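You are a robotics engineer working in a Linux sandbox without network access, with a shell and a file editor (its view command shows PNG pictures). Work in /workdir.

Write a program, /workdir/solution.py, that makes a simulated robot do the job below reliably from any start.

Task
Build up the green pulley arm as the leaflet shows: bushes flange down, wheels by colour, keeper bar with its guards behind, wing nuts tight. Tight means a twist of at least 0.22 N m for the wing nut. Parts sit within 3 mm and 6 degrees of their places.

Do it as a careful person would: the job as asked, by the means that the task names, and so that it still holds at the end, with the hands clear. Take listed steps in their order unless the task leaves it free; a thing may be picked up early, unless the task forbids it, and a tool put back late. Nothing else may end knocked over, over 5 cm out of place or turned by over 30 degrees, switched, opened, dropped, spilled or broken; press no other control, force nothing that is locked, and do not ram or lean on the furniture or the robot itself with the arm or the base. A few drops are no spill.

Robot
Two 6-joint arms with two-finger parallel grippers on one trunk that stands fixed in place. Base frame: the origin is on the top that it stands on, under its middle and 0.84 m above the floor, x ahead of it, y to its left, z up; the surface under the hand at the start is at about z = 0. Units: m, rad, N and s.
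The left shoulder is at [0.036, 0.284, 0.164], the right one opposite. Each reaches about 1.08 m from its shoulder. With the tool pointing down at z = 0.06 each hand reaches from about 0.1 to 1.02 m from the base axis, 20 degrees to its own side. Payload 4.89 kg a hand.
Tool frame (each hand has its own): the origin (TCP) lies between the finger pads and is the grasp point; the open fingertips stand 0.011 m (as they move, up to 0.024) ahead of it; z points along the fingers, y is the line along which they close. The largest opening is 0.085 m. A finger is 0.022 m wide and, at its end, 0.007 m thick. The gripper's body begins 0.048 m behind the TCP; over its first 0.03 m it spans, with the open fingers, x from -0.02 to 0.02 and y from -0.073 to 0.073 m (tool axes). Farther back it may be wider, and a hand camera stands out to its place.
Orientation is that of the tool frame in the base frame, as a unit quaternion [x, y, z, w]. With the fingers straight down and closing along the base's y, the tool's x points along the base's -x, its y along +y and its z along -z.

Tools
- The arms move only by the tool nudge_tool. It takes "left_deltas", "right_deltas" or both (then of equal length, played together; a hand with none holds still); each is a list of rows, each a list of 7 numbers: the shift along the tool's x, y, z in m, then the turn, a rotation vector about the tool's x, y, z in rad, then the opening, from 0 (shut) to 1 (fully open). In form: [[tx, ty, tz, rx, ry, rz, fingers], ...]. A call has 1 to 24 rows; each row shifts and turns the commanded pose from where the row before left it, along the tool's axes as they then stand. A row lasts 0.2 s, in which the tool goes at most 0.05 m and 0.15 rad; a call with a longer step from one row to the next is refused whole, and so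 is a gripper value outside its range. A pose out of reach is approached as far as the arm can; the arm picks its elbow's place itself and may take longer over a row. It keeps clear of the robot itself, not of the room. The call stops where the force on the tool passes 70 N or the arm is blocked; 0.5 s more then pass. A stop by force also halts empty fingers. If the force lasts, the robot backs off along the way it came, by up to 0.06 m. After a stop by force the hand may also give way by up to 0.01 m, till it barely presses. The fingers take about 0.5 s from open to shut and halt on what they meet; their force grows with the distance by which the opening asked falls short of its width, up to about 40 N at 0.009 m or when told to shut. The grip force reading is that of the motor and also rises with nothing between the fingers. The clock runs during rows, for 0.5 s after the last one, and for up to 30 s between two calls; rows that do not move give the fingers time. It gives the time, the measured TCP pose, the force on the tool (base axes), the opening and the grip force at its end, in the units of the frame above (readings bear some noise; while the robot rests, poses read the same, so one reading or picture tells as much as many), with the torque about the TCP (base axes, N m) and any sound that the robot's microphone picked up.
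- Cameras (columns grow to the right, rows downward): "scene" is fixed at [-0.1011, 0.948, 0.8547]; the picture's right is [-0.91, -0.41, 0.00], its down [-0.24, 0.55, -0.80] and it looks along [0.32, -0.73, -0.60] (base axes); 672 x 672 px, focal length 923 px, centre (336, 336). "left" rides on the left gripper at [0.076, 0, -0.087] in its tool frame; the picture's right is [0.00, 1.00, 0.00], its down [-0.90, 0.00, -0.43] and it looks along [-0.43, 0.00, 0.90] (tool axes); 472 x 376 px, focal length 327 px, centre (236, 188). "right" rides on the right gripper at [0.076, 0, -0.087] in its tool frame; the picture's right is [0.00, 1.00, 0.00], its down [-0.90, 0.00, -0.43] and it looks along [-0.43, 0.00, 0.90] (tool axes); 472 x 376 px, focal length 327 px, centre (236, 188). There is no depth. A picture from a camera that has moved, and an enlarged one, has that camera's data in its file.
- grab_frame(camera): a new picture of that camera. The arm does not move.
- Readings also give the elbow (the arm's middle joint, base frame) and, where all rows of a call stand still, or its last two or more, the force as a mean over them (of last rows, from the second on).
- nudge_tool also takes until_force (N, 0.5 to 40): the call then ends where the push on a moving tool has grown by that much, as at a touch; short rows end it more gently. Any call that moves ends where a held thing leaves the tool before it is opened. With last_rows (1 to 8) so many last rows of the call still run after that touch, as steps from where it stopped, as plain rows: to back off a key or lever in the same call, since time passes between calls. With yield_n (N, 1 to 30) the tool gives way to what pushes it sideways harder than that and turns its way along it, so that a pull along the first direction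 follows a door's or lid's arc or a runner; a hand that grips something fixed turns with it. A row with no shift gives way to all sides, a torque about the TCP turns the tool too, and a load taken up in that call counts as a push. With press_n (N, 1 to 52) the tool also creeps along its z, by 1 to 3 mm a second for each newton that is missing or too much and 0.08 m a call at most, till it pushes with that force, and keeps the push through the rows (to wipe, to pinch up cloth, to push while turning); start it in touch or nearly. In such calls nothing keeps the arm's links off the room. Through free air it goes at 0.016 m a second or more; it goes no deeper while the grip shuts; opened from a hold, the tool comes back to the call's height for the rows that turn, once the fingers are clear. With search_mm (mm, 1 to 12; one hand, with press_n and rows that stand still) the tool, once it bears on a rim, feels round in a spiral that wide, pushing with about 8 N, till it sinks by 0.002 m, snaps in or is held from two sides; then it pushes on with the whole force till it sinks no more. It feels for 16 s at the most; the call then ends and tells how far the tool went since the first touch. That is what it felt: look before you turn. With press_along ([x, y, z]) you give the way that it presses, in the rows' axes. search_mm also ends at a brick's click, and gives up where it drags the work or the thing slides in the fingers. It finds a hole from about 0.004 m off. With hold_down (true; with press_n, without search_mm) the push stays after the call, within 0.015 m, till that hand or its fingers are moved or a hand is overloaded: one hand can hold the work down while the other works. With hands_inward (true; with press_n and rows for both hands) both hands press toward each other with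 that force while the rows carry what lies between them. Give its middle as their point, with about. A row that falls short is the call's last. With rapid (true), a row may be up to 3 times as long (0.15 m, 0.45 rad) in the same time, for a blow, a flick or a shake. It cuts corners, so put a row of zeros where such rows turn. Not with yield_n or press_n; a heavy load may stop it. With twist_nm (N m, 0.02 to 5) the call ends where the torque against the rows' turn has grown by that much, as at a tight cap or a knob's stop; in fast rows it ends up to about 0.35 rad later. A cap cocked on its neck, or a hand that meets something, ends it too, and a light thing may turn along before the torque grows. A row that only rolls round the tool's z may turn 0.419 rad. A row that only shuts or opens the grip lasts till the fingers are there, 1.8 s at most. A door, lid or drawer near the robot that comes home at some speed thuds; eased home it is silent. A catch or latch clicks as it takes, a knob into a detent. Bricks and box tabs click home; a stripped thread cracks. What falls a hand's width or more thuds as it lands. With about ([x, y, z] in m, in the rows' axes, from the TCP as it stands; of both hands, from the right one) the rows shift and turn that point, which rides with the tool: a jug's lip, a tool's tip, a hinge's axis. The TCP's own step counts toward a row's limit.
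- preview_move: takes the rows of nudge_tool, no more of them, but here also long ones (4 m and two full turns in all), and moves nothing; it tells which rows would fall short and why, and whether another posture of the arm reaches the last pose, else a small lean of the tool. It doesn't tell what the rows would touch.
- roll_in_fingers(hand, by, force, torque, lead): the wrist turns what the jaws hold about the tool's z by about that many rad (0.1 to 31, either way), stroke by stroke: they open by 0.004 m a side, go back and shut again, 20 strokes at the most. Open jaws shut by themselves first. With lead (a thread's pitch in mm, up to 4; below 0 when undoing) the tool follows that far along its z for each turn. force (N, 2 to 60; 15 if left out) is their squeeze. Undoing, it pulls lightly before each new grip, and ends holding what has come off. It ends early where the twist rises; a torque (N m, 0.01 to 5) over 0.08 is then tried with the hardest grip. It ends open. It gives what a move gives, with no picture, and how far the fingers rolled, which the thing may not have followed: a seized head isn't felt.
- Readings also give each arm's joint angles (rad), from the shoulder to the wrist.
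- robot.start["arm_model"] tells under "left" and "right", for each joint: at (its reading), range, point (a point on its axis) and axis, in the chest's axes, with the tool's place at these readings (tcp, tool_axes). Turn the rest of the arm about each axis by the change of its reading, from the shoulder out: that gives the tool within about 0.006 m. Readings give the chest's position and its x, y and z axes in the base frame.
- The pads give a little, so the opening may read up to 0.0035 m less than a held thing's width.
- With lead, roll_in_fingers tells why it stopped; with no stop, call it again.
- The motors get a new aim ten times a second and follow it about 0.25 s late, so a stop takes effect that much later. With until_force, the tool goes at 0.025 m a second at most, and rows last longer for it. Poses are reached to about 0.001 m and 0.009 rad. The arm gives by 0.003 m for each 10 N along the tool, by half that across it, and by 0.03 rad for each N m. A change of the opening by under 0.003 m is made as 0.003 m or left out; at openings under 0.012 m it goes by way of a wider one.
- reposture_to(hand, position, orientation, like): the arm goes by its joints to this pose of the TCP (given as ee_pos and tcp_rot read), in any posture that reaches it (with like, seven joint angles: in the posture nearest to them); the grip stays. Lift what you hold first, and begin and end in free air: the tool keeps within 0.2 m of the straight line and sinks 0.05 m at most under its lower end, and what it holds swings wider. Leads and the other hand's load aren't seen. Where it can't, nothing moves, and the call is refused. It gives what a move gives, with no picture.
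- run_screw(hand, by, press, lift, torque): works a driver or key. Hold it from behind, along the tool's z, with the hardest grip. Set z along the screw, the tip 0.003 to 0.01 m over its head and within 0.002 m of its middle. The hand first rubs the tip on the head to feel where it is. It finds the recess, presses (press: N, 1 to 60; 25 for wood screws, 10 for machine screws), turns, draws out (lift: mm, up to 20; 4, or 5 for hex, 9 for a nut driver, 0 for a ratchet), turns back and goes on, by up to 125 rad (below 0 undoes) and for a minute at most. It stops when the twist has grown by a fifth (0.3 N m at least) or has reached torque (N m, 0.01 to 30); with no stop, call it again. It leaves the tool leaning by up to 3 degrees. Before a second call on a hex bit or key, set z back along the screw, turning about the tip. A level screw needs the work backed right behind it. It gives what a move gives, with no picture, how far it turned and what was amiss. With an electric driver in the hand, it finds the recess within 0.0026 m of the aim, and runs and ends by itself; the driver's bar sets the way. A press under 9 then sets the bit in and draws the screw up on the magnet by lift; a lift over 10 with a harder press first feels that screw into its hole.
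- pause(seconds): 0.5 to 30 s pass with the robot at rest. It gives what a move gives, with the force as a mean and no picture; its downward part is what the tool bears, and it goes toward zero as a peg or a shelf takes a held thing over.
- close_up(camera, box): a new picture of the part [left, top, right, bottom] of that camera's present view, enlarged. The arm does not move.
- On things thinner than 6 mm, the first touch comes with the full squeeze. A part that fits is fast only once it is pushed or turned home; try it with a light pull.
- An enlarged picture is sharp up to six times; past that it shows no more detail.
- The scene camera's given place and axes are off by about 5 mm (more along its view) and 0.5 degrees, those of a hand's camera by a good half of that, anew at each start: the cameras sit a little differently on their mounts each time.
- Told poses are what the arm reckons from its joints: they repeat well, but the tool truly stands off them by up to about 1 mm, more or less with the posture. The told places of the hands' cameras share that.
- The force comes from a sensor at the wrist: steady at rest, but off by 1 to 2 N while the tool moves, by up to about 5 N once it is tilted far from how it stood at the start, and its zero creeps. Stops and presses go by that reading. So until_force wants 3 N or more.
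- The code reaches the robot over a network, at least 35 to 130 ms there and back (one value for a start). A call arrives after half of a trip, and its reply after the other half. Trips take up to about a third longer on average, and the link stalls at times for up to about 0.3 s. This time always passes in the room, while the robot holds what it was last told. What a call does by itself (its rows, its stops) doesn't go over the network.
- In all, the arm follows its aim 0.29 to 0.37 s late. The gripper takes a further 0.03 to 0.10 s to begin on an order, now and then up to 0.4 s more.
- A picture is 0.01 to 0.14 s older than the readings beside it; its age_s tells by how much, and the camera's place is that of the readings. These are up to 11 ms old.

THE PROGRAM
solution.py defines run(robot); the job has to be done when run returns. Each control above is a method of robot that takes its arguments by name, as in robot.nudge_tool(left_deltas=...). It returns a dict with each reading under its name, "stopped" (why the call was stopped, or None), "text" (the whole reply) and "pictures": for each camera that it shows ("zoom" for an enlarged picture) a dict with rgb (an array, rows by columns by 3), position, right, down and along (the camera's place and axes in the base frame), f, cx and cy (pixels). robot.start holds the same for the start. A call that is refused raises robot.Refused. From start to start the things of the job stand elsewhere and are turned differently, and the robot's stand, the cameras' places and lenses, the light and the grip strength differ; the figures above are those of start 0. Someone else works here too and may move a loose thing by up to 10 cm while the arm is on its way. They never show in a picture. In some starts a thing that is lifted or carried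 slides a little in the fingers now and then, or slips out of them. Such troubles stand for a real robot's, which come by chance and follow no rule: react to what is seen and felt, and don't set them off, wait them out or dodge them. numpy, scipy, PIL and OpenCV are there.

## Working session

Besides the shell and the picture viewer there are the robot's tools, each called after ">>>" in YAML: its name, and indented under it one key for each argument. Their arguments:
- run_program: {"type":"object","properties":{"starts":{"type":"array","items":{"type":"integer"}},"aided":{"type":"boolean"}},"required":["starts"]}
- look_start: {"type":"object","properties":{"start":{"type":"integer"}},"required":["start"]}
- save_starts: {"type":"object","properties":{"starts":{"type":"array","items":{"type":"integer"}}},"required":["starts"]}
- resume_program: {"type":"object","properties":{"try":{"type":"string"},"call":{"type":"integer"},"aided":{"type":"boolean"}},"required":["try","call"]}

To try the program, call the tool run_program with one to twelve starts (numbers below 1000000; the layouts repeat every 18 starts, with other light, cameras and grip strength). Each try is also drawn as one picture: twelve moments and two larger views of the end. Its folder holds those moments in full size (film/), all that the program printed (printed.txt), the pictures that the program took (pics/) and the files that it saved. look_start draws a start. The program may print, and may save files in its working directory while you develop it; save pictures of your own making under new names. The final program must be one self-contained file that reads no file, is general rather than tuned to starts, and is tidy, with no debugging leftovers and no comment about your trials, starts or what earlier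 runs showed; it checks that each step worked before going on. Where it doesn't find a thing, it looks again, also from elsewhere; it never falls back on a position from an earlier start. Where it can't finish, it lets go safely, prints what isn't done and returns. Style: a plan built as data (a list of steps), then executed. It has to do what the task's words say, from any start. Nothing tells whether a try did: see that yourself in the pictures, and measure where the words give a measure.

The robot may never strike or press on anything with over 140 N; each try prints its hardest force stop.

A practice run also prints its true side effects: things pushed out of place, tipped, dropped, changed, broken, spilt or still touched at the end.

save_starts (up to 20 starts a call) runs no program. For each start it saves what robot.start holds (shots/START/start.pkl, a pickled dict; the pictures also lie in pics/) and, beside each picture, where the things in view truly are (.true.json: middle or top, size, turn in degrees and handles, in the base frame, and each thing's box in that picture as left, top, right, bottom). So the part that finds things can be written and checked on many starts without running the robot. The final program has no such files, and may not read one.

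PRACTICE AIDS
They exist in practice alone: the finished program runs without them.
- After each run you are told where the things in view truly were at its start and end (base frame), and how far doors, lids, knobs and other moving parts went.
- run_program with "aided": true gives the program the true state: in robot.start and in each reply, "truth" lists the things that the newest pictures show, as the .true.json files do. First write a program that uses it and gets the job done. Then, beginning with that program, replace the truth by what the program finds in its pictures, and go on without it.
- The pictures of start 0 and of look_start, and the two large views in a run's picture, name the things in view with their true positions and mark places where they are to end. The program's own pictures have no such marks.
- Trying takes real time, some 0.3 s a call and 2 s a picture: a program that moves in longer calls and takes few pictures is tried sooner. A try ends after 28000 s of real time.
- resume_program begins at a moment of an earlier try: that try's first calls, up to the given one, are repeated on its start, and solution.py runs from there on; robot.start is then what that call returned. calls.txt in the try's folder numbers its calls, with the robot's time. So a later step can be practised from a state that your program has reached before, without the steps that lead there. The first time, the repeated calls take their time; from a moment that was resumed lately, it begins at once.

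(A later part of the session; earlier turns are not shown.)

```bash
cd /workdir && ls && cat build.sh && wc -l src/*.py && cat dev/x7.py && cat dev/hooks.py
```

```text
build.sh
dev
pics
runs
shots
solution.py
src
start0
view
#!/bin/bash
# build.sh [extra dev files]
cd /workdir; cat src/[a-z]_*.py "$@" > solution.py; python3 -c "exec(open('/workdir/solution.py').read().replace(\"open('log.txt', 'w', buffering=1)\",'None'))"
   84 src/a_geom.py
  157 src/b_models.py
  149 src/c_view.py
  184 src/d_find.py
  184 src/e_hand.py
  618 src/f_job.py
   38 src/g_plan.py
 1414 total

# ---- experiment: displaced keeper bar
import random
def _exp(job):
    hand = job.hand; rnd = random.Random(int(abs(job.hand.lens[0]) * 1e7)); home = None
    job.survey(SURVEYS[0], NUTS, 0)
    for k in range(5):
        for attempt in range(4):
            try: job.take_bar(); break
            except Setback as e: print('take', e); job.let_go()
        else: return
        if home is None: home = job.held.taken_at @ job.held.pose
        tb = [t for t in _S['truth'] if 'keeper' in t['name']]
        was = job.held.taken_at @ job.held.pose
        _print('took', job.held.width, was.p * 1000, round(math.degrees(was.tilt), 1), [(t['centre'], t['tilt'], t['yaw']) for t in tb])
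        if k:
            try:
                held = job.hold_over(BARS, 1)
                stop = hand.feel(-UP * 9 * MM, 5, 1.2 * MM); z1 = (hand.pose @ held).p[2]
                if z1 < STUD_TOP - 1.5 * MM: hand.feel(-UP * 9 * MM, 11, 2 * MM)
                _print('   over studs: underside', round(z1 * 1000, 1), round((hand.pose @ held).p[2] * 1000, 1))
                hand.shift(UP * 0.03, 2 * MM)
            except Setback as e: print('fit', e)
        hand.rise(TRAVEL); held = job.measure_held()
        target = Pose(home.p + [rnd.uniform(-0.045, -0.012), rnd.uniform(-0.025, 0.025), 0.003], rz(rnd.uniform(-0.05, 0.05)) @ home.R) @ held.inverse()
        hand.move(Pose(at_height(target.p, TRAVEL), target.R)); hand.feel(target.p - hand.pose.p, 5, 4 * MM)
        hand.set_jaws(hand.width + 0.014); job.held = None; hand.move(hand.pose.shifted(UP * 0.04), pace=0.01); hand.rise(TRAVEL); job.failed_grips = []
def _studs(job):
    for i in range(4): job.travel(job.studs[i] + BESIDE); job.measure_stud(i)
PLAN = PLAN[:6] + [('studs', _step('studs', _studs), ()), ('exp', _step('exp', _exp), ())]
ATTEMPTS = 1


# ================= development hooks =================
import pickle as _pk, traceback as _tb, time as _tm
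np.set_printoptions(suppress=True, linewidth=250, precision=1)
_log = open('log.txt', 'w', buffering=1); _fits = []; _TR = {}; _S = {'n': 0, 't': 0, 'truth': None}
def _w(*a): print(f"{_S['t']:6.1f} #{_S['n']}", *a, file=_log)
_NAMES = {id(v): k for k, v in list(globals().items()) if isinstance(v, Model)}
class _Robot:
    def __init__(s, r): s._r = r; s.start = r.start; s.Refused = r.Refused
    def __getattr__(s, name):
        def call(**kw):
            out = getattr(s._r, name)(**kw); _S['n'] += 1; _S['t'] = out.get('time_s', _S['t'])
            if out.get('truth'): _S['truth'] = _TR[_S['n']] = out['truth']
            for p in out.get('pictures', {}).values(): p['n'] = _S['n']
            if 'right_ee_pos' in out and 'left_deltas' not in kw:
                R = Rotation.from_quat(out['right_tcp_rot']).as_matrix(); lean, yaw = lean_and_yaw(R)
                import inspect
                who = [f.function for f in inspect.stack()[1:7] if f.function not in ('send', '_dsend', 'run', '_run')][:3]
                snd = [l for l in out['text'].split('\n') if any(k in l for k in ('sound', 'heard', 'thud', 'crack', 'click'))]
                _w('/'.join(who), {k: v for k, v in kw.items() if k not in ('right_deltas', 'about', 'seconds')} or '', 'p', np.array(out['right_ee_pos']) * 1000,
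                   f"ln {np.degrees(lean[:2])} yw {math.degrees(yaw):.1f} j {out['right_joint angles'][6]:.2f} F", out['right_contact_force'], 'Tz', out['right_torque'][2], f"w {out['right_width']*1000:.1f}", (out['stopped'] or '')[:75], *snd)
            return out
        return call
_vi = View.__init__
def _vinit(s, picture, lens): _vi(s, picture, lens); s.n = picture.get('n', 0); s.lens = lens
View.__init__ = _vinit
_fit = fit
def fit(view, model, poses, shifts, freedom, blur=0.5 * MM, screens=(), keep=3):
    import inspect
    f = _fit(view, model, poses, shifts, freedom, blur, screens, keep)
    who = '/'.join([x.function for x in inspect.stack()[1:8] if x.function not in ('<genexpr>', 'best_of', 'look_for', 'slid_by', 'sightings', '<listcomp>')][:2])
    _fits.append((view.n, _NAMES.get(id(model), "ARM"), f.pose.p, f.pose.R, f.score, view.lens, list(screens), who))
    _w('  FIT', who, _NAMES.get(id(model), "ARM"), f'{f.score:.2f}', f.pose.p * 1000, f'tilt {math.degrees(f.pose.tilt):.1f} hd {math.degrees(heading(f.pose.R[:, 0])):.1f}')
    return f
def _wrapm(name):
    f = getattr(Job, name)
    def g(s, *a, **k):
        r = f(s, *a, **k)
        if name == 'measure_held': _w('  HELD', r.p * 1000, np.degrees(turn_vector(r.R @ DOWN))[:2] if 0 else np.degrees(r.R[:2, 2]))
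        if name == 'grip_yaw': _w('  YAW', round(math.degrees(r)))
        if name == 'best_pinch': _w('  PINCH', r[0].p * 1000, np.degrees(lean_and_yaw(r[0].R)[0][:2]), round(math.degrees(lean_and_yaw(r[0].R)[1])), 'w', round(r[1] * 1000))
        return r
    setattr(Job, name, g)
for _n in ('measure_held', 'grip_yaw', 'best_pinch'): _wrapm(_n)
_print = print
def print(*a, **k):
    if 'file' not in k: _w('!!', *a); a = (f"[{_S['t']:.0f}s #{_S['n']}]", *a)
    _print(*a, **k)
def _step(name, action):
    def g(job, *a):
        _w('== STEP', name); _S['job'] = job; action(job, *a)
        if action is Job.calibrate: _w('LENS', job.hand.lens * 1000)
        if action is Job.read_leaflet: _w('COLOURS', job.colours)
    return g
PLAN = [(n, _step(n, a), r) for n, a, r in PLAN]
_run = run
def run(robot):
    t0 = _tm.process_time()
    try: _run(_Robot(robot))
    except Exception: _tb.print_exc(); _tb.print_exc(file=_log)
    _pk.dump(_fits, open('fits.pkl', 'wb')); _pk.dump(_TR, open('truth.pkl', 'wb')); _print('time', _S['t'], 'cpu', round(_tm.process_time() - t0))
```

```bash
cd /workdir && cat src/a_geom.py src/b_models.py src/c_view.py
```

```text
"""Builds up the green pulley arm: bushes, wheels, keeper bar and wing nuts.

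The right hand does the work and finds everything with its own camera, by fitting
wire models of the parts to the edges in its pictures. Units: m, rad, N.
"""
import math
from contextlib import suppress
from dataclasses import dataclass
from itertools import product

import cv2
import numpy as np
from scipy.optimize import least_squares
from scipy.spatial import ConvexHull
from scipy.spatial.transform import Rotation

# ---------------------------------------------------------------- geometry

MM = 0.001
UP = np.array([0.0, 0.0, 1.0])
DOWN = np.diag([-1.0, 1.0, -1.0])  # fingers straight down, closing along the base's y


def turn(vector):
    return Rotation.from_rotvec(vector).as_matrix()


def turn_vector(matrix):
    return Rotation.from_matrix(matrix).as_rotvec()


def rx(angle):
    return turn([angle, 0, 0])


def ry(angle):
    return turn([0, angle, 0])


def rz(angle):
    return turn([0, 0, angle])


def unit(vectors):
    return vectors / (np.linalg.norm(vectors, axis=-1, keepdims=True) + 1e-12)


def wrap(angle, period=2 * math.pi):
    return (angle + period / 2) % period - period / 2


def heading(vector):
    return math.atan2(vector[1], vector[0])


def level_gap(a, b):
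    return float(np.linalg.norm(np.asarray(a)[:2] - np.asarray(b)[:2]))


def at_height(point, z):
    return np.array([point[0], point[1], z])


@dataclass
class Pose:
    p: np.ndarray
    R: np.ndarray

    def __matmul__(self, other):
        return Pose(self.p + self.R @ other.p, self.R @ other.R)

    def inverse(self):
        return Pose(-self.R.T @ self.p, self.R.T)

    def place(self, points):
        return np.asarray(points, float) @ self.R.T + self.p

    def shifted(self, shift):
        return Pose(self.p + shift, self.R)

    @property
    def tilt(self):
        return math.acos(np.clip(self.R[2, 2], -1, 1))


# ---------------------------------------------------------------- wire models

def circle(radius, z, x=0.0, count=24):
    angles = np.arange(count) * 2 * math.pi / count
    return np.column_stack([x + radius * np.cos(angles), radius * np.sin(angles), np.full(count, z)])


def lathe(*profile, x=0.0):
    """The corners of a convex turned body, from (radius, z) pairs."""
    return np.vstack([circle(radius, z, x) for radius, z in profile])


def block(xs, ys, zs):
    return np.array([(x, y, z) for x in xs for y in ys for z in zs], float)


def face_planes(corners):
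    return np.unique(ConvexHull(corners).equations.round(7), axis=0)


def hidden(points, eye, solids):
    """Which points have one of the convex solids between them and the eye."""
    ways = unit(eye - points)
    blocked = np.zeros(len(points), bool)
    for planes in solids:
        depth = points @ planes[:, :3].T + planes[:, 3] + 0.1 * MM
        rate = ways @ planes[:, :3].T
        reach = -depth / np.where(np.abs(rate) < 1e-9, 1e-9, rate)
        enter = np.where(rate < 0, reach, 0).max(axis=1)
        leave = np.where(rate >= 0, reach, np.inf).min(axis=1)
        blocked |= leave > np.maximum(enter, 0)
    return blocked


def inside(points, solids, margin):
    """Which points lie in one of the convex solids, or within the margin of it."""
    return np.any([(points @ planes[:, :3].T + planes[:, 3]).max(axis=1) < margin for planes in solids], axis=0)


class Model:
    """A part as convex solids and ring marks (given in mm), and the edges that it shows to an eye."""

    def __init__(self, solids, rings=(), spacing=1.0):
        self.pieces = [corners * MM for corners in solids]
        self.corners = np.vstack(self.pieces)
        self.solids = [face_planes(corners) for corners in self.pieces]
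        rows = []
        for corners in solids:
            hull = ConvexHull(corners)
            for face, neighbours in enumerate(hull.neighbors):
                for k, other in enumerate(neighbours):
                    left, right = hull.equations[[face, other], :3]
                    a, b = corners[np.delete(hull.simplices[face], k)]
                    if other < face or left @ right > 0.999:
                        continue
                    count = max(1, round(np.linalg.norm(b - a) / spacing))
                    for share in (np.arange(count) + 0.5) / count:
                        point = a + share * (b - a)
                        rows.append((point, point, unit(b - a), left, right, left @ right < 0.8))
        for radius, z, face_z, x in rings:
            normal = UP if face_z > 0 else -UP
            for point in circle(radius, z, x, max(16, round(2 * math.pi * radius / spacing))):
                way = unit(np.array([-point[1], point[0] - x, 0]))
                rows.append((point, at_height(point, face_z), way, normal, normal, True))
        points, probes, self.ways, self.left, self.right, self.sharp = map(np.array, zip(*rows))
        self.points, self.probes = points * MM, probes * MM

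    def edges(self, pose, eye, screens=()):
        """Points and directions (base frame) of the edges seen from the eye, past the screens."""
        local_eye = pose.inverse().place(eye)
        sight = local_eye - self.points
        left, right = (sight * self.left).sum(1) > 0, (sight * self.right).sum(1) > 0
        shown = np.flatnonzero((left != right) | (left & self.sharp))
        shown = shown[~hidden(self.probes[shown], local_eye, self.solids)]
        points, ways = pose.place(self.points[shown]), self.ways[shown] @ pose.R.T
        free = ~hidden(points, eye, screens)
        return points[free], ways[free]


def wing(side):
    outline = [(6.4, 10), (6.4, 1.8), (8, 1.8), (12, 3), (19.4, 12), (19.4, 17.8), (18.4, 20), (16.3, 21),
               (13.4, 21), (11.9, 20)]
    return np.array([(side * r, y, z) for r, z in outline for y in (-1.95, 1.95)])


STATIONS = (-120, -40, 40, 120)  # mm along the row of studs, from the wall plate to the free end
STUD_TOP = 62 * MM

BUSH = Model([lathe((10.5, 0), (11, 0.5), (11, 2.5), (10.5, 3)), lathe((6.8, 3), (6.8, 21.4), (6.25, 22))],
             [(4.9, 22, 22, 0), (4.35, 21.4, 22, 0), (4.9, 0, 0, 0)])
WHEEL = Model([lathe((28, 0.5), (28, 1.3)), lathe((28, 14.6), (27.7, 16))],
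              [(r, z, 16, 0) for r, z in ((22.4, 16), (21, 14.1), (13.45, 14.1), (12, 16), (8.1, 16), (7.1, 15))],
              spacing=2.5)
NUT = Model([lathe((8, 0), (8.4, 0.8), (8.4, 9.2), (8, 10)), wing(1), wing(-1)],
            [(4.85, 10, 10, 0), (4.25, 9.4, 10, 0), (4.85, 0, 0, 0)])
BAR = Model([block((-138, 138), (-13, 13), (0, 8))]
            + [block((x - 6, x + 6), (12, 35), (0, 8)) for x in STATIONS]
            + [block((x - 6, x + 6), (31, 35), (-14, 1)) for x in STATIONS],
            [(4.7, 8, 8, x) for x in STATIONS], spacing=3)
STUD_END = Model([lathe((4, -1.2), (2.95, 0))], spacing=0.8)


def stud(x):
    return lathe((4, 24), (4, 62), x=x)


def pulley_arm(wheels, bar):
    """The arm with its first so many wheels on it, and with or without the keeper bar."""
    solids = [block((-210, 150), (-20, 20), (0, 24)), block((-215, -210), (-42, 42), (0, 85))]
    solids += [stud(x) for x in STATIONS] + [lathe((28, 27), (28, 43), x=x) for x in STATIONS[:wheels]]
    solids += [piece / MM + 46 * UP for piece in BAR.pieces if bar]
    return Model(solids, spacing=4)


@dataclass(frozen=True, eq=False)
class Kind:
    """A kind of part. Heights are taken from its underside, when it stands as it is to be fitted."""
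    name: str
    model: Model
    width: float  # between the fingers
    play: float  # by which the fingers open wider, before and after the grip
    tip_level: float  # height of the fingertips in the grip
    leeway: float  # by which they may stay higher
    field: float  # width of a picture that shows it with its surroundings
    seat: float  # height of its underside over the bench once it is home
    press_gap: float  # opening of the fingers when they press it home
    press_face: float  # height of the face that they press on
    standing: tuple = ()  # its poses when it stands on a level surface at the origin
    lying: tuple = ()  # and when it has fallen over or is propped up
    lying_width: float = 0.0  # between the fingers, when it is taken lying
    lying_grip: float = 0.0  # how far along its axis it is taken then


def resting(model, attitudes, headings, period=2 * math.pi):
    """Poses that rest on the plane z = 0 with their middle over the origin."""
    poses = []
    for attitude in attitudes:
        for angle in np.arange(headings) * period / headings:
            R = rz(angle) @ attitude
            corners = model.corners @ R.T
            middle = R @ (model.corners.min(0) + model.corners.max(0)) / 2
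            poses.append(Pose(-at_height(middle, corners[:, 2].min()), R))
    return tuple(poses)


UPRIGHT, ON_SIDE = np.eye(3), rx(math.pi / 2)
BUSHES = Kind("bush", BUSH, 13.6 * MM, 16.4 * MM, 6.5 * MM, 9.5 * MM, 0.10, 24 * MM, 17 * MM, 3 * MM,
              resting(BUSH, [UPRIGHT], 1), resting(BUSH, [rx(0.22) @ ON_SIDE], 30), 13.6 * MM, 16 * MM)
WHEELS = Kind("wheel", WHEEL, 56 * MM, 12 * MM, 2.5 * MM, 10.5 * MM, 0.14, 27 * MM, 30 * MM, 16 * MM,
              resting(WHEEL, [UPRIGHT], 1),
              resting(WHEEL, [rx(0.33), rx(0.56)], 16) + resting(WHEEL, [ON_SIDE], 24, math.pi), 56 * MM, 8 * MM)
BARS = Kind("keeper bar", BAR, 26 * MM, 20 * MM, 0.0, 4 * MM, 0.30, 46 * MM, 12 * MM, 8 * MM)
NUTS = Kind("wing nut", NUT, 16.8 * MM, 17.2 * MM, 2.5 * MM, 3.5 * MM, 0.11, 54 * MM, 0.0, 0.0,
            resting(NUT, [UPRIGHT], 18, math.pi),
            resting(NUT, [ON_SIDE, ON_SIDE @ rz(0.3), ON_SIDE @ rz(-0.3), rx(0.54) @ ON_SIDE], 36), 39 * MM, 18 * MM)


# ---------------------------------------------------------------- pictures and model fitting

def sample(image, uv):
    """The image's values at the pixel places uv (rows x columns x 2); zero outside."""
    uv = (uv - 0.5).astype(np.float32)
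    parts = [cv2.remap(image, uv[i:i + 30000], None, cv2.INTER_LINEAR) for i in range(0, len(uv), 30000)]
    return np.concatenate(parts)


class View:
    """A picture, its camera (x right, y down, z along the view) and its field of edges."""

    def __init__(self, picture, lens):
        axes = np.column_stack([picture["right"], picture["down"], picture["along"]])
        self.told = Pose(np.array(picture["position"], float), axes)
        self.told_f = float(picture["f"])
        self.correct(lens)
        self.rgb = np.asarray(picture["rgb"], np.float32)
        self.centre = np.array([picture["cx"], picture["cy"]], float)
        self.size = np.array(self.rgb.shape[1::-1])
        smooth = cv2.GaussianBlur(np.log(self.rgb + 40), (0, 0), 1.0)
        gx, gy = (cv2.Sobel(smooth, cv2.CV_32F, *order) / 8 for order in ((1, 0), (0, 1)))
        xx, yy, xy = (gx * gx).sum(2), (gy * gy).sum(2), (gx * gy).sum(2)
        self.tensor = np.dstack([xx - yy, 2 * xy, xx + yy])
        self.faint = 6 * float(np.median(xx + yy)) + 0.008 ** 2

    def correct(self, lens):
        """lens: the camera's shift (3) and turn (3) on its mount, and the share by which its focal length is off."""
        self.camera = self.told @ Pose(lens[:3], turn(lens[3:6]))
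        self.f = self.told_f * (1 + lens[6])

    def project(self, points):
        local = (np.asarray(points) - self.camera.p) @ self.camera.R
        return self.centre + self.f * local[..., :2] / np.maximum(local[..., 2:], 1e-3)

    def scale(self, point):
        """Pixels for each metre at a point."""
        return self.f / max((point - self.camera.p) @ self.camera.R[:, 2], 1e-3)

    def shows(self, points, margin=0):
        uv = self.project(points)
        return np.all((uv >= margin) & (uv <= self.size - margin), axis=-1)

    def on_level(self, uv, z):
        """Where the rays through the pixels meet the level plane at height z."""
        uv = np.asarray(uv, float)
        rays = np.concatenate([(uv - self.centre) / self.f, np.ones_like(uv[..., :1])], -1) @ self.camera.R.T
        return self.camera.p + rays * (z - self.camera.p[2]) / rays[..., 2:]

    def normals(self, points, ways):
        along = unit(self.project(points + ways * 1e-4) - self.project(points))
        return np.column_stack([-along[:, 1], along[:, 0]])

    def edge_field(self, blur):
        """Edge direction as a double angle, of length 1 on a clear edge, spread over blur pixels."""
        field = self.tensor[..., :2] / (self.tensor[..., 2:] + 4 * self.faint)
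        return cv2.GaussianBlur(field, (0, 0), blur)

    def edge_offsets(self, uv, normals, reach):
        """How far along its normal the best edge within reach lies from each place, and how clear it is."""
        offsets = np.arange(-math.ceil(reach) - 1, math.ceil(reach) + 2, dtype=float)
        values = sample(self.tensor, uv[:, None] + normals[:, None] * offsets[:, None])
        across = (values[..., :2] * double_angle(normals)[:, None]).sum(2)
        strength = np.sqrt(np.maximum(across + values[..., 2], 0) / 2)
        before, middle, after = strength[:, :-2], strength[:, 1:-1], strength[:, 2:]
        clear = np.maximum(across / (values[..., 2] + self.faint), 0)[:, 1:-1] ** 2
        clear = clear * ((middle >= before) & (middle > after))
        place = offsets[1:-1] + np.clip(0.5 * (before - after) / (before - 2 * middle + after - 1e-9), -0.5, 0.5)
        best = np.argmax(clear * np.sqrt(middle) * np.exp(-1.5 * (place / reach) ** 2), axis=1)
        rows = np.arange(len(uv))
        return place[rows, best], clear[rows, best]


def double_angle(normals):
    return np.column_stack([normals[:, 0] ** 2 - normals[:, 1] ** 2, 2 * normals[:, 0] * normals[:, 1]])


def level_grid(radius, step):
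    line = np.arange(-math.ceil(radius / step), math.ceil(radius / step) + 1) * step
    shifts = np.array([(x, y, 0.0) for x in line for y in line])
    return shifts[np.linalg.norm(shifts, axis=1) <= radius + step / 2]


def search(view, model, poses, shifts, blur, screens=(), keep=3):
    """The few shifted poses that lay most of the model's edges on the picture's."""
    field = view.edge_field(max(0.8, blur * view.scale(poses[0].p)))
    found = []
    for pose in poses:
        points, ways = model.edges(pose, view.camera.p, screens)
        if len(points) < 8:
            continue
        some = np.linspace(0, len(points) - 1, min(len(points), 260)).astype(int)
        directions = double_angle(view.normals(points[some], ways[some]))
        values = sample(field, view.project(points[some] + shifts[:, None]))
        scores = np.einsum("spk,pk->s", values, directions) / len(some)
        for _ in range(math.ceil(keep / len(poses))):
            shift = shifts[scores.argmax()]
            found.append((scores.max(), pose.shifted(shift)))
            scores[np.linalg.norm(shifts - shift, axis=1) < 5 * blur] = -1
    return [pose for _, pose in sorted(found, key=lambda pair: -pair[0])[:keep]]


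@dataclass
class Fit:
    pose: Pose
    score: float  # the share of the model's edges that the picture bears out


def best_of(fits, enough=1.0):
    """The best of the fits. It asks for no more of them once one is good enough."""
    best = Fit(Pose(np.zeros(3), UPRIGHT), 0.0)
    for found in fits:
        if found.score > best.score:
            best = found
        if best.score > enough:
            break
    return best


def refine(view, model, start, freedom, screens, reach):
    """Pulls a pose onto the picture's edges. freedom: how far it may shift along and turn about the base axes."""
    freedom = np.asarray(freedom, float)
    pose, moved, score = start, np.zeros(6), 0.0
    for share in (1, 0.8, 0.6, 0.45, 0.3, 0.2, 0.2, 0.2):
        points, ways = model.edges(pose, view.camera.p, screens)
        shown = view.shows(points, 3)
        points, ways = points[shown], ways[shown]
        if len(points) < 8:
            return Fit(start, 0.0)
        span = max(1.5, share * reach * view.scale(points.mean(0)))
        uv, normals = view.project(points), view.normals(points, ways)
        offsets, clear = view.edge_offsets(uv, normals, span)
        slopes = np.column_stack([((view.project(points + 1e-5 * axis) - uv) * normals).sum(1) / 1e-5
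                                  for axis in np.eye(3)])
        slopes = np.hstack([slopes, np.cross(points - pose.p, slopes)]) * freedom / span
        miss = offsets / span
        weight = clear / (1 + 4 * miss ** 2)
        moved += np.linalg.solve(slopes.T @ (slopes * weight[:, None]) + np.eye(6), slopes.T @ (weight * miss) - moved)
        pose = Pose(start.p + (moved * freedom)[:3], turn((moved * freedom)[3:]) @ start.R)
        score = float(np.mean(np.minimum(1, 1.5 * clear) * (np.abs(miss) < 1)))
    return Fit(pose, score)


def fit(view, model, poses, shifts, freedom, blur=0.5 * MM, screens=(), keep=3):
    """The best fit of a model to a picture, from among the poses and their shifts."""
    return best_of(refine(view, model, pose, freedom, screens, 3 * blur)
                   for pose in search(view, model, poses, shifts, blur, screens, keep))
```

```bash
cd /workdir && cat src/d_find.py src/e_hand.py
```

```text
# ---------------------------------------------------------------- where parts may be, in a wide picture

FAINT, LIKELY, CLEAR, SURE = 0.38, 0.5, 0.62, 0.68  # scores of a fit
FLOORS = (3 * MM, 27 * MM, 48 * MM)  # heights of the tray's floor, and of what else a part may come to lie on
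BAR_RESTS = ((21 * MM, 0), (8 * MM, 0.33), (45 * MM, 0))  # height and roll: on its blocks, on a floor, on the wheels


def tints(rgb):
    """Redness, blueness and brightness, each as a logarithm."""
    logs = np.log(rgb + 12)
    return logs[..., 0] - logs[..., 1], logs[..., 2] - logs[..., :2].mean(-1), logs.mean(-1)


class TopView:
    """A wide picture redrawn as seen from straight above, on the level plane at height z."""

    CELL = 1.5 * MM

    def __init__(self, view, z, screens):
        self.view = view
        middle = view.on_level(view.size * [0.5, 0.4], z)
        xs, ys = np.mgrid[-0.28:0.28:self.CELL, -0.45:0.45:self.CELL]
        self.points = middle + np.dstack([xs, ys, np.zeros_like(xs)])
        self.uv = view.project(self.points)
        covered = hidden(self.points.reshape(-1, 3), view.camera.p, screens).reshape(xs.shape)
        self.valid = view.shows(self.points, 2) & ~covered
        self.red, self.blue, self.bright = tints(sample(view.rgb, self.uv))

    def blur(self, image, size):
        return cv2.GaussianBlur(np.asarray(image * self.valid, np.float32), (0, 0), size / self.CELL)

    def contrast(self, image):
        """How the image differs from the surface round about."""
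        filled = np.where(self.valid, image, np.median(image[self.valid]))
        coded = np.clip((filled - np.median(filled)) * 100 + 128, 0, 255).astype(np.uint8)
        return (coded.astype(np.float32) - cv2.medianBlur(coded, 61)) / 100

    def peaks(self, image, apart, count):
        image = np.where(self.valid, image, -1).astype(np.float32)
        window = np.ones((2 * round(apart / self.CELL) + 1,) * 2, np.uint8)
        rows, columns = np.nonzero((image == cv2.dilate(image, window)) & (image > 0.2 * image.max()))
        order = np.argsort(-image[rows, columns])[:count]
        return list(self.points[rows[order], columns[order]])

    def strips(self, mask, length):
        """The middles, headings and lengths of the patches of the mask that may be part of a thing that long."""
        mask = cv2.morphologyEx((mask & self.valid).astype(np.uint8), cv2.MORPH_OPEN, np.ones((5, 5), np.uint8))
        count, labels = cv2.connectedComponents(mask)
        found = []
        for label in range(1, count):
            points = self.points[labels == label]
            if len(points) > 500:
                way = np.linalg.svd(points - points.mean(0), full_matrices=False)[2][0]
                along = (points - points.mean(0)) @ way
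                if 0.4 * length < np.ptp(along) < 1.4 * length:
                    found.append((points.mean(0) + way * (along.min() + along.max()) / 2, heading(way), np.ptp(along)))
        return found

    def small_things(self, tinted, count):
        """Spots with that tint and with edges running in all directions."""
        tensor = sample(self.view.tensor, self.uv)
        tensor = tensor / (tensor[..., 2:] + 4 * self.view.faint)
        a, b, total = (self.blur(tensor[..., k], 7 * MM) for k in range(3))
        tinted = np.clip(tinted, 0, 1)
        spot = np.maximum(self.blur(tinted, 6 * MM) - self.blur(tinted, 20 * MM), 0)
        return self.peaks((total - np.hypot(a, b)) * spot, 15 * MM, count)

    def green(self):
        return self.blur(self.red, 3 * MM) < -0.1

    def black(self):
        return (self.contrast(self.bright) < -0.35) & (np.abs(self.red) < 0.17) & (np.abs(self.blue) < 0.25)

    def bushes(self):
        return self.small_things((-self.contrast(self.blue) - 0.1) / 0.3 * (self.contrast(self.red) > -0.05), 12)

    def nuts(self):
        return self.small_things(self.contrast(self.blue) / 0.15 * (np.abs(self.red - 0.02) < 0.15), 24)

    def wheels(self):
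        ring = np.vstack([circle(radius * MM, 0, count=32) for radius in (7.5, 12.7, 21.7, 28, 28)])
        tensor = sample(self.view.edge_field(0.6), self.uv)
        middle = self.view.on_level(self.view.size * [0.5, 0.4], 0)
        directions = double_angle(self.view.normals(middle + ring, np.cross(UP, unit(ring))))
        kernels = np.zeros((2, 41, 41), np.float32)
        rows, columns = (ring[:, :2] / self.CELL + 20).round().astype(int).T
        for k in range(2):
            np.add.at(kernels[k], (rows, columns), directions[:, k])
        return self.peaks(sum(cv2.filter2D(tensor[..., k], -1, kernels[k]) for k in range(2)), 25 * MM, 8)


def recognise(view, kind, point, radius, floors):
    """The part of that kind that shows within the radius of the point, and rests on one of the floors."""
    blur = max(0.6 * MM, 2 / view.scale(point))
    shifts = level_grid(radius, 1.5 * blur)
    origins = [at_height(view.on_level(view.project(point), floor + 15 * MM), floor) for floor in floors]
    best = best_of((fit(view, kind.model, [pose.shifted(origin) for pose in poses], shifts,
                        [0.01, 0.01, kind.width / 8, sway, sway, 0.1], blur, keep=keep)
                    for origin in origins for poses, sway, keep in ((kind.standing, 0, 3), (kind.lying, 0.1, 6))), SURE)
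    if kind is not WHEELS and best.score > LIKELY and is_brass(view, kind.model, best.pose) != (kind is BUSHES):
        return Fit(best.pose, 0.0)
    return best


def recognise_strip(top, mask, model, floor, roll=0.0):
    """A long thing that lies at that height and rolled so far, by the patches of its colour."""
    low, high = model.corners[:, 0].min(), model.corners[:, 0].max()
    fits = []
    for centre, angle, length in top.strips(mask, high - low):
        slack = abs(high - low - length) / 2 + 0.045
        shifts = np.mgrid[-slack:slack:1.5 * MM, -0.02:0.02:1.5 * MM, 0:1].reshape(3, -1).T @ rz(angle).T
        attitudes = [rz(angle + flip + 0.015 * k) @ rx(roll) for flip in (0, math.pi) for k in range(-4, 5)]
        poses = [Pose(at_height(centre, floor) - R[:, 0] * (low + high) / 2, R) for R in attitudes]
        fits.append(fit(top.view, model, poses, shifts, [0.01, 0.01, 0.002, 0, 0, 0.05], 1.2 * MM, keep=6))
    return best_of(fits)


def outline_mask(view, model, pose):
    mask = np.zeros(view.rgb.shape[:2], np.uint8)
    for corners in model.pieces:
        cv2.fillConvexPoly(mask, cv2.convexHull(view.project(pose.place(corners)).round().astype(np.int32)), 1)
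    return mask


def is_brass(view, model, pose):
    blue = tints(view.rgb)[1]
    return np.median(blue[outline_mask(view, model, pose) > 0]) < min(np.median(blue), -0.35)


def clutter(view, model, pose, places):
    """For each set of points beside a part, how many sharp edges of other things the picture shows there."""
    energy = view.tensor[..., 2]
    edges = energy / (energy + 10 * view.faint + 0.03 ** 2)
    edges[cv2.dilate(outline_mask(view, model, pose), np.ones((9, 9), np.uint8)) > 0] = 0
    edges = cv2.GaussianBlur(edges ** 2, (0, 0), 3)
    return sample(edges, view.project(np.array(places))).mean(axis=1)


def wheel_colour(view, pose):
    face = pose.place(np.vstack([circle(radius * MM, 16 * MM) for radius in (16, 19, 25)]))
    red, blue, _ = (np.median(tint) for tint in tints(sample(view.rgb, view.project(face)[None])))
    surroundings = np.median(tints(view.rgb[::4, ::4])[1])
    if red > 0.35:
        return "red"
    if red < -0.11 and blue > 0.1:
        return "blue"
    return "yellow" if blue < min(0.6 * surroundings, -0.1) else "white"


def wheel_orders(rgb):
    """What each drawing of the finished arm in a picture shows: the wheels' colours from the wall plate on."""
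    red, blue, bright = tints(cv2.GaussianBlur(rgb, (0, 0), 0.7))
    paper = bright >= np.percentile(bright, 70)
    red, blue, bright = (tint - np.median(tint[paper]) for tint in (red, blue, bright))
    inks = {"red": red > 0.55, "blue": (blue > 0.35) & (red < -0.12),
            "yellow": (blue < -0.55) & (red > -0.05) & (red < 0.35) & (bright > -1.0)}
    drawn = (bright < -0.6) | inks["yellow"]
    count, labels, boxes, _ = cv2.connectedComponentsWithStats(
        cv2.morphologyEx(drawn.astype(np.uint8), cv2.MORPH_CLOSE, np.ones((3, 3), np.uint8)))
    orders = []
    for label in range(1, count):
        left, top, width, height, area = boxes[label]
        cut_off = min(left, top) == 0 or left + width == rgb.shape[1] or top + height == rgb.shape[0]
        drawing = labels == label
        if cut_off or area < 500 or np.median(bright[drawing]) > -0.8:
            continue
        if any((ink & drawing).sum() < 0.01 * area for ink in inks.values()):
            continue
        pixels = np.argwhere(drawing)
        along, across = (pixels @ np.linalg.svd(pixels - pixels.mean(0), full_matrices=False)[2].T).T
        along = (along - along.min()) / np.ptp(along)
        if np.ptp(across[along > 0.88]) > np.ptp(across[along < 0.12]):
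            along = 1 - along
        stations = (np.array(STATIONS) + 215) / 365
        order = ["white"] * 4
        for colour, ink in inks.items():
            misses = np.abs(stations - np.median(along[ink[drawing]]))
            if misses.min() < 0.07:
                order[misses.argmin()] = colour
        if len(set(order)) == 4:
            orders.append(tuple(order))
    return orders


# ---------------------------------------------------------------- the hand

FULL_OPENING = 0.085
ROW_SHIFT, ROW_TURN, ROW_ROLL = 0.045, 0.14, 0.41  # the most that one row is to go
ROLL_RANGE = 2.95  # of the wrist's last joint, either way


class Setback(Exception):
    """Something did not go as meant; the step may be tried again."""


def fingertips(opening):
    """How far the fingertips stand ahead of the TCP."""
    return MM * np.interp(opening / MM, [0, 12, 25, 39, 56, 64, 85], [24.1, 24.5, 24, 22.7, 19.8, 17.9, 11.3])


def gripper_points(opening, length):
    """Points of the fingers and of what carries them, from the tips back by that length, in the tool's frame."""
    return np.array([(x, side * (opening / 2 + out * (7 * MM + 10 * back ** 2)), fingertips(opening) - back)
                     for back in np.arange(0, length, 5 * MM) for x in (-0.011, 0, 0.011)
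                     for out in (0, 0.5, 1) for side in (1, -1)])


def pointing(yaw, lean=(0, 0, 0)):
    """The fingers down, turned by yaw about the vertical and then leant by a level rotation vector."""
    return turn(lean) @ rz(yaw) @ DOWN


def lean_and_yaw(R):
    axis = np.cross(-UP, R[:, 2])
    lean = unit(axis) * math.atan2(np.linalg.norm(axis), -R[2, 2])
    return lean, heading(-turn(lean).T @ R[:, 0])


class Hand:
    """One arm with its gripper and camera."""

    def __init__(self, robot, side):
        self.robot, self.side, self.reading = robot, side, robot.start
        self.sense = 1 if side == "left" else -1
        model = robot.start["arm_model"][side]
        self.swivel = np.add(model["point"][0], robot.start["chest position"])  # on the first joint's axis
        self.offset = np.subtract(model["tcp"], model["point"][0]) @ model["axis"][1]  # of the tool, to the left
        self.opening = min(self.width, FULL_OPENING)
        self.lens = np.zeros(7)
        first = View(robot.start["pictures"][side], self.lens)
        self.mount, self.f, self.size = self.pose.inverse() @ first.told, first.f, first.size

    def read(self, name):
        return np.array(self.reading[f"{self.side}_{name}"], float)

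    @property
    def pose(self):
        return Pose(self.read("ee_pos"), Rotation.from_quat(self.read("tcp_rot")).as_matrix())

    @property
    def width(self):
        return float(self.read("width"))

    @property
    def roll(self):
        """The wrist's last joint, counted as the yaw is."""
        return self.sense * float(self.read("joint angles")[6])

    @property
    def push(self):
        """The force with which the hand bears down."""
        return float(self.read("contact_force")[2])

    @property
    def twist(self):
        """The torque with which the hand turns a thing clockwise, as seen from above."""
        return float(self.read("torque")[2])

    @property
    def tip_height(self):
        return self.pose.place([0, 0, fingertips(self.width)])[2]

    def holds(self, width):
        """Whether the opening is that of a grip on a thing so wide. The pads give a little."""
        return -4 * MM < self.width - width < 2.5 * MM

    def bearing(self, point):
        """The yaw at which the wrist's last joint is mid-range, with the fingers down over the point."""
        return heading(point - self.swivel) - math.asin(np.clip(self.offset / level_gap(point, self.swivel), -1, 1))

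    def row(self, shift=(0, 0, 0), rotation=(0, 0, 0)):
        return [float(value) for value in (*shift, *rotation, self.opening / FULL_OPENING)]

    def rows_to(self, target, pace=ROW_SHIFT):
        """Rows from the present pose to the target, turning the way that the wrist has room for."""
        ends = []
        for pose in (self.pose, target):
            lean, yaw = lean_and_yaw(pose.R)
            bearing = self.bearing(pose.p)
            ends.append(np.array([*pose.p, *lean, bearing + wrap(yaw - bearing)]))
        way = ends[1] - ends[0]
        count = math.ceil(max(np.linalg.norm(way[:3]) / pace, np.linalg.norm(way[3:]) / (0.9 * ROW_TURN), 1))
        poses = [Pose(state[:3], pointing(state[6], state[3:6])) for state in np.linspace(*ends, count + 1)]
        steps = [a.inverse() @ b for a, b in zip(poses, poses[1:])]
        return [self.row(step.p, turn_vector(step.R)) for step in steps]

    def send(self, rows, **options):
        """Plays the rows, and returns why they were stopped, if they were."""
        for first in range(0, len(rows), 24):
            self.reading = self.robot.nudge_tool(**{f"{self.side}_deltas": rows[first:first + 24]}, **options)
            if self.reading["stopped"]:
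                return self.reading["stopped"]
        return None

    def move(self, target, pace=ROW_SHIFT, rest=0):
        """A move through free air; rest: how many rows the hand then stands still for."""
        start = self.pose
        for _ in range(3):
            stop = self.send(self.rows_to(target, pace) + [self.row()] * rest)
            if not stop and np.linalg.norm(self.pose.p - target.p) < 0.02:
                return
            if stop and "left the tool" not in stop:
                self.send(self.rows_to(start, pace)[:2])
                break
        raise Setback(f"the {self.side} hand did not get through: {stop or 'out of reach'}")

    def rise(self, z, pace=ROW_SHIFT):
        if self.pose.p[2] < z - 5 * MM:
            self.move(Pose(at_height(self.pose.p, z), self.pose.R), pace)

    def descend(self, target, rest=0):
        """Goes down to the target by feel. If it meets something, it goes back."""
        start = self.pose
        if self.feel(target.p - start.p, 6, 5 * MM):
            self.move(start)
            raise Setback("the hand met something on its way down")
        self.move(target, rest=rest)

    def align(self, target):
        """Comes down on the target, at the end in short steps that each take out what the last one missed by."""
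        self.descend(target.shifted(5 * MM * UP), rest=1)
        free = self.push
        for above in (2.5 * MM, 0, 0, 0):
            self.move(target.shifted(above * UP), rest=1)
            if self.push > free + 6:
                raise Setback("the hand met something on its way down")
            miss = self.pose.inverse() @ target
            if not above and np.linalg.norm(miss.p[:2]) < 0.35 * MM and np.linalg.norm(turn_vector(miss.R)) < 0.005:
                return

    def shift(self, shift, pace, rest=0):
        """A short step that may end in touch, where the arm gives."""
        self.send(self.rows_to(self.pose.shifted(shift), pace) + [self.row()] * rest)

    def feel(self, shift, force, pace):
        """Shifts the hand until it meets that force, and tells whether it did."""
        stop = self.send(self.rows_to(self.pose.shifted(shift), pace), until_force=force)
        return bool(stop) and "left the tool" not in stop

    def set_jaws(self, opening):
        self.opening = opening
        self.send([self.row()])

    def roll_rows(self, angle, pace=ROW_ROLL):
        count = max(1, math.ceil(abs(angle) / pace))
        return [self.row(rotation=(0, 0, angle / count))] * count

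    def fingers(self):
        """The fingers, as solids that hide what lies behind them."""
        half, ahead = self.width / 2, fingertips(self.width)
        return [face_planes(self.pose.place(block((-0.0115, 0.0115), (side * half, side * (half + 0.02)),
                                                  (-0.05, ahead + 0.5 * MM)))) for side in (1, -1)]

    def look(self):
        return View(self.robot.grab_frame(camera=self.side)["pictures"][self.side], self.lens)

    def enlarge(self, centre, width):
        box = self.size * np.clip(width / self.size[0], 1 / 6, 1)
        corner = np.clip(centre - box / 2, 0, self.size - box)
        reply = self.robot.close_up(camera=self.side, box=[int(round(v)) for v in (*corner, *(corner + box))])
        return View(reply["pictures"]["zoom"], self.lens)

    def look_at(self, point, field):
        """An enlarged picture round the point, field metres wide there."""
        local = (self.pose @ self.mount @ Pose(self.lens[:3], turn(self.lens[3:6]))).inverse().place(point)
        return self.enlarge(self.size / 2 + self.f * local[:2] / local[2], self.f * field / local[2])
```

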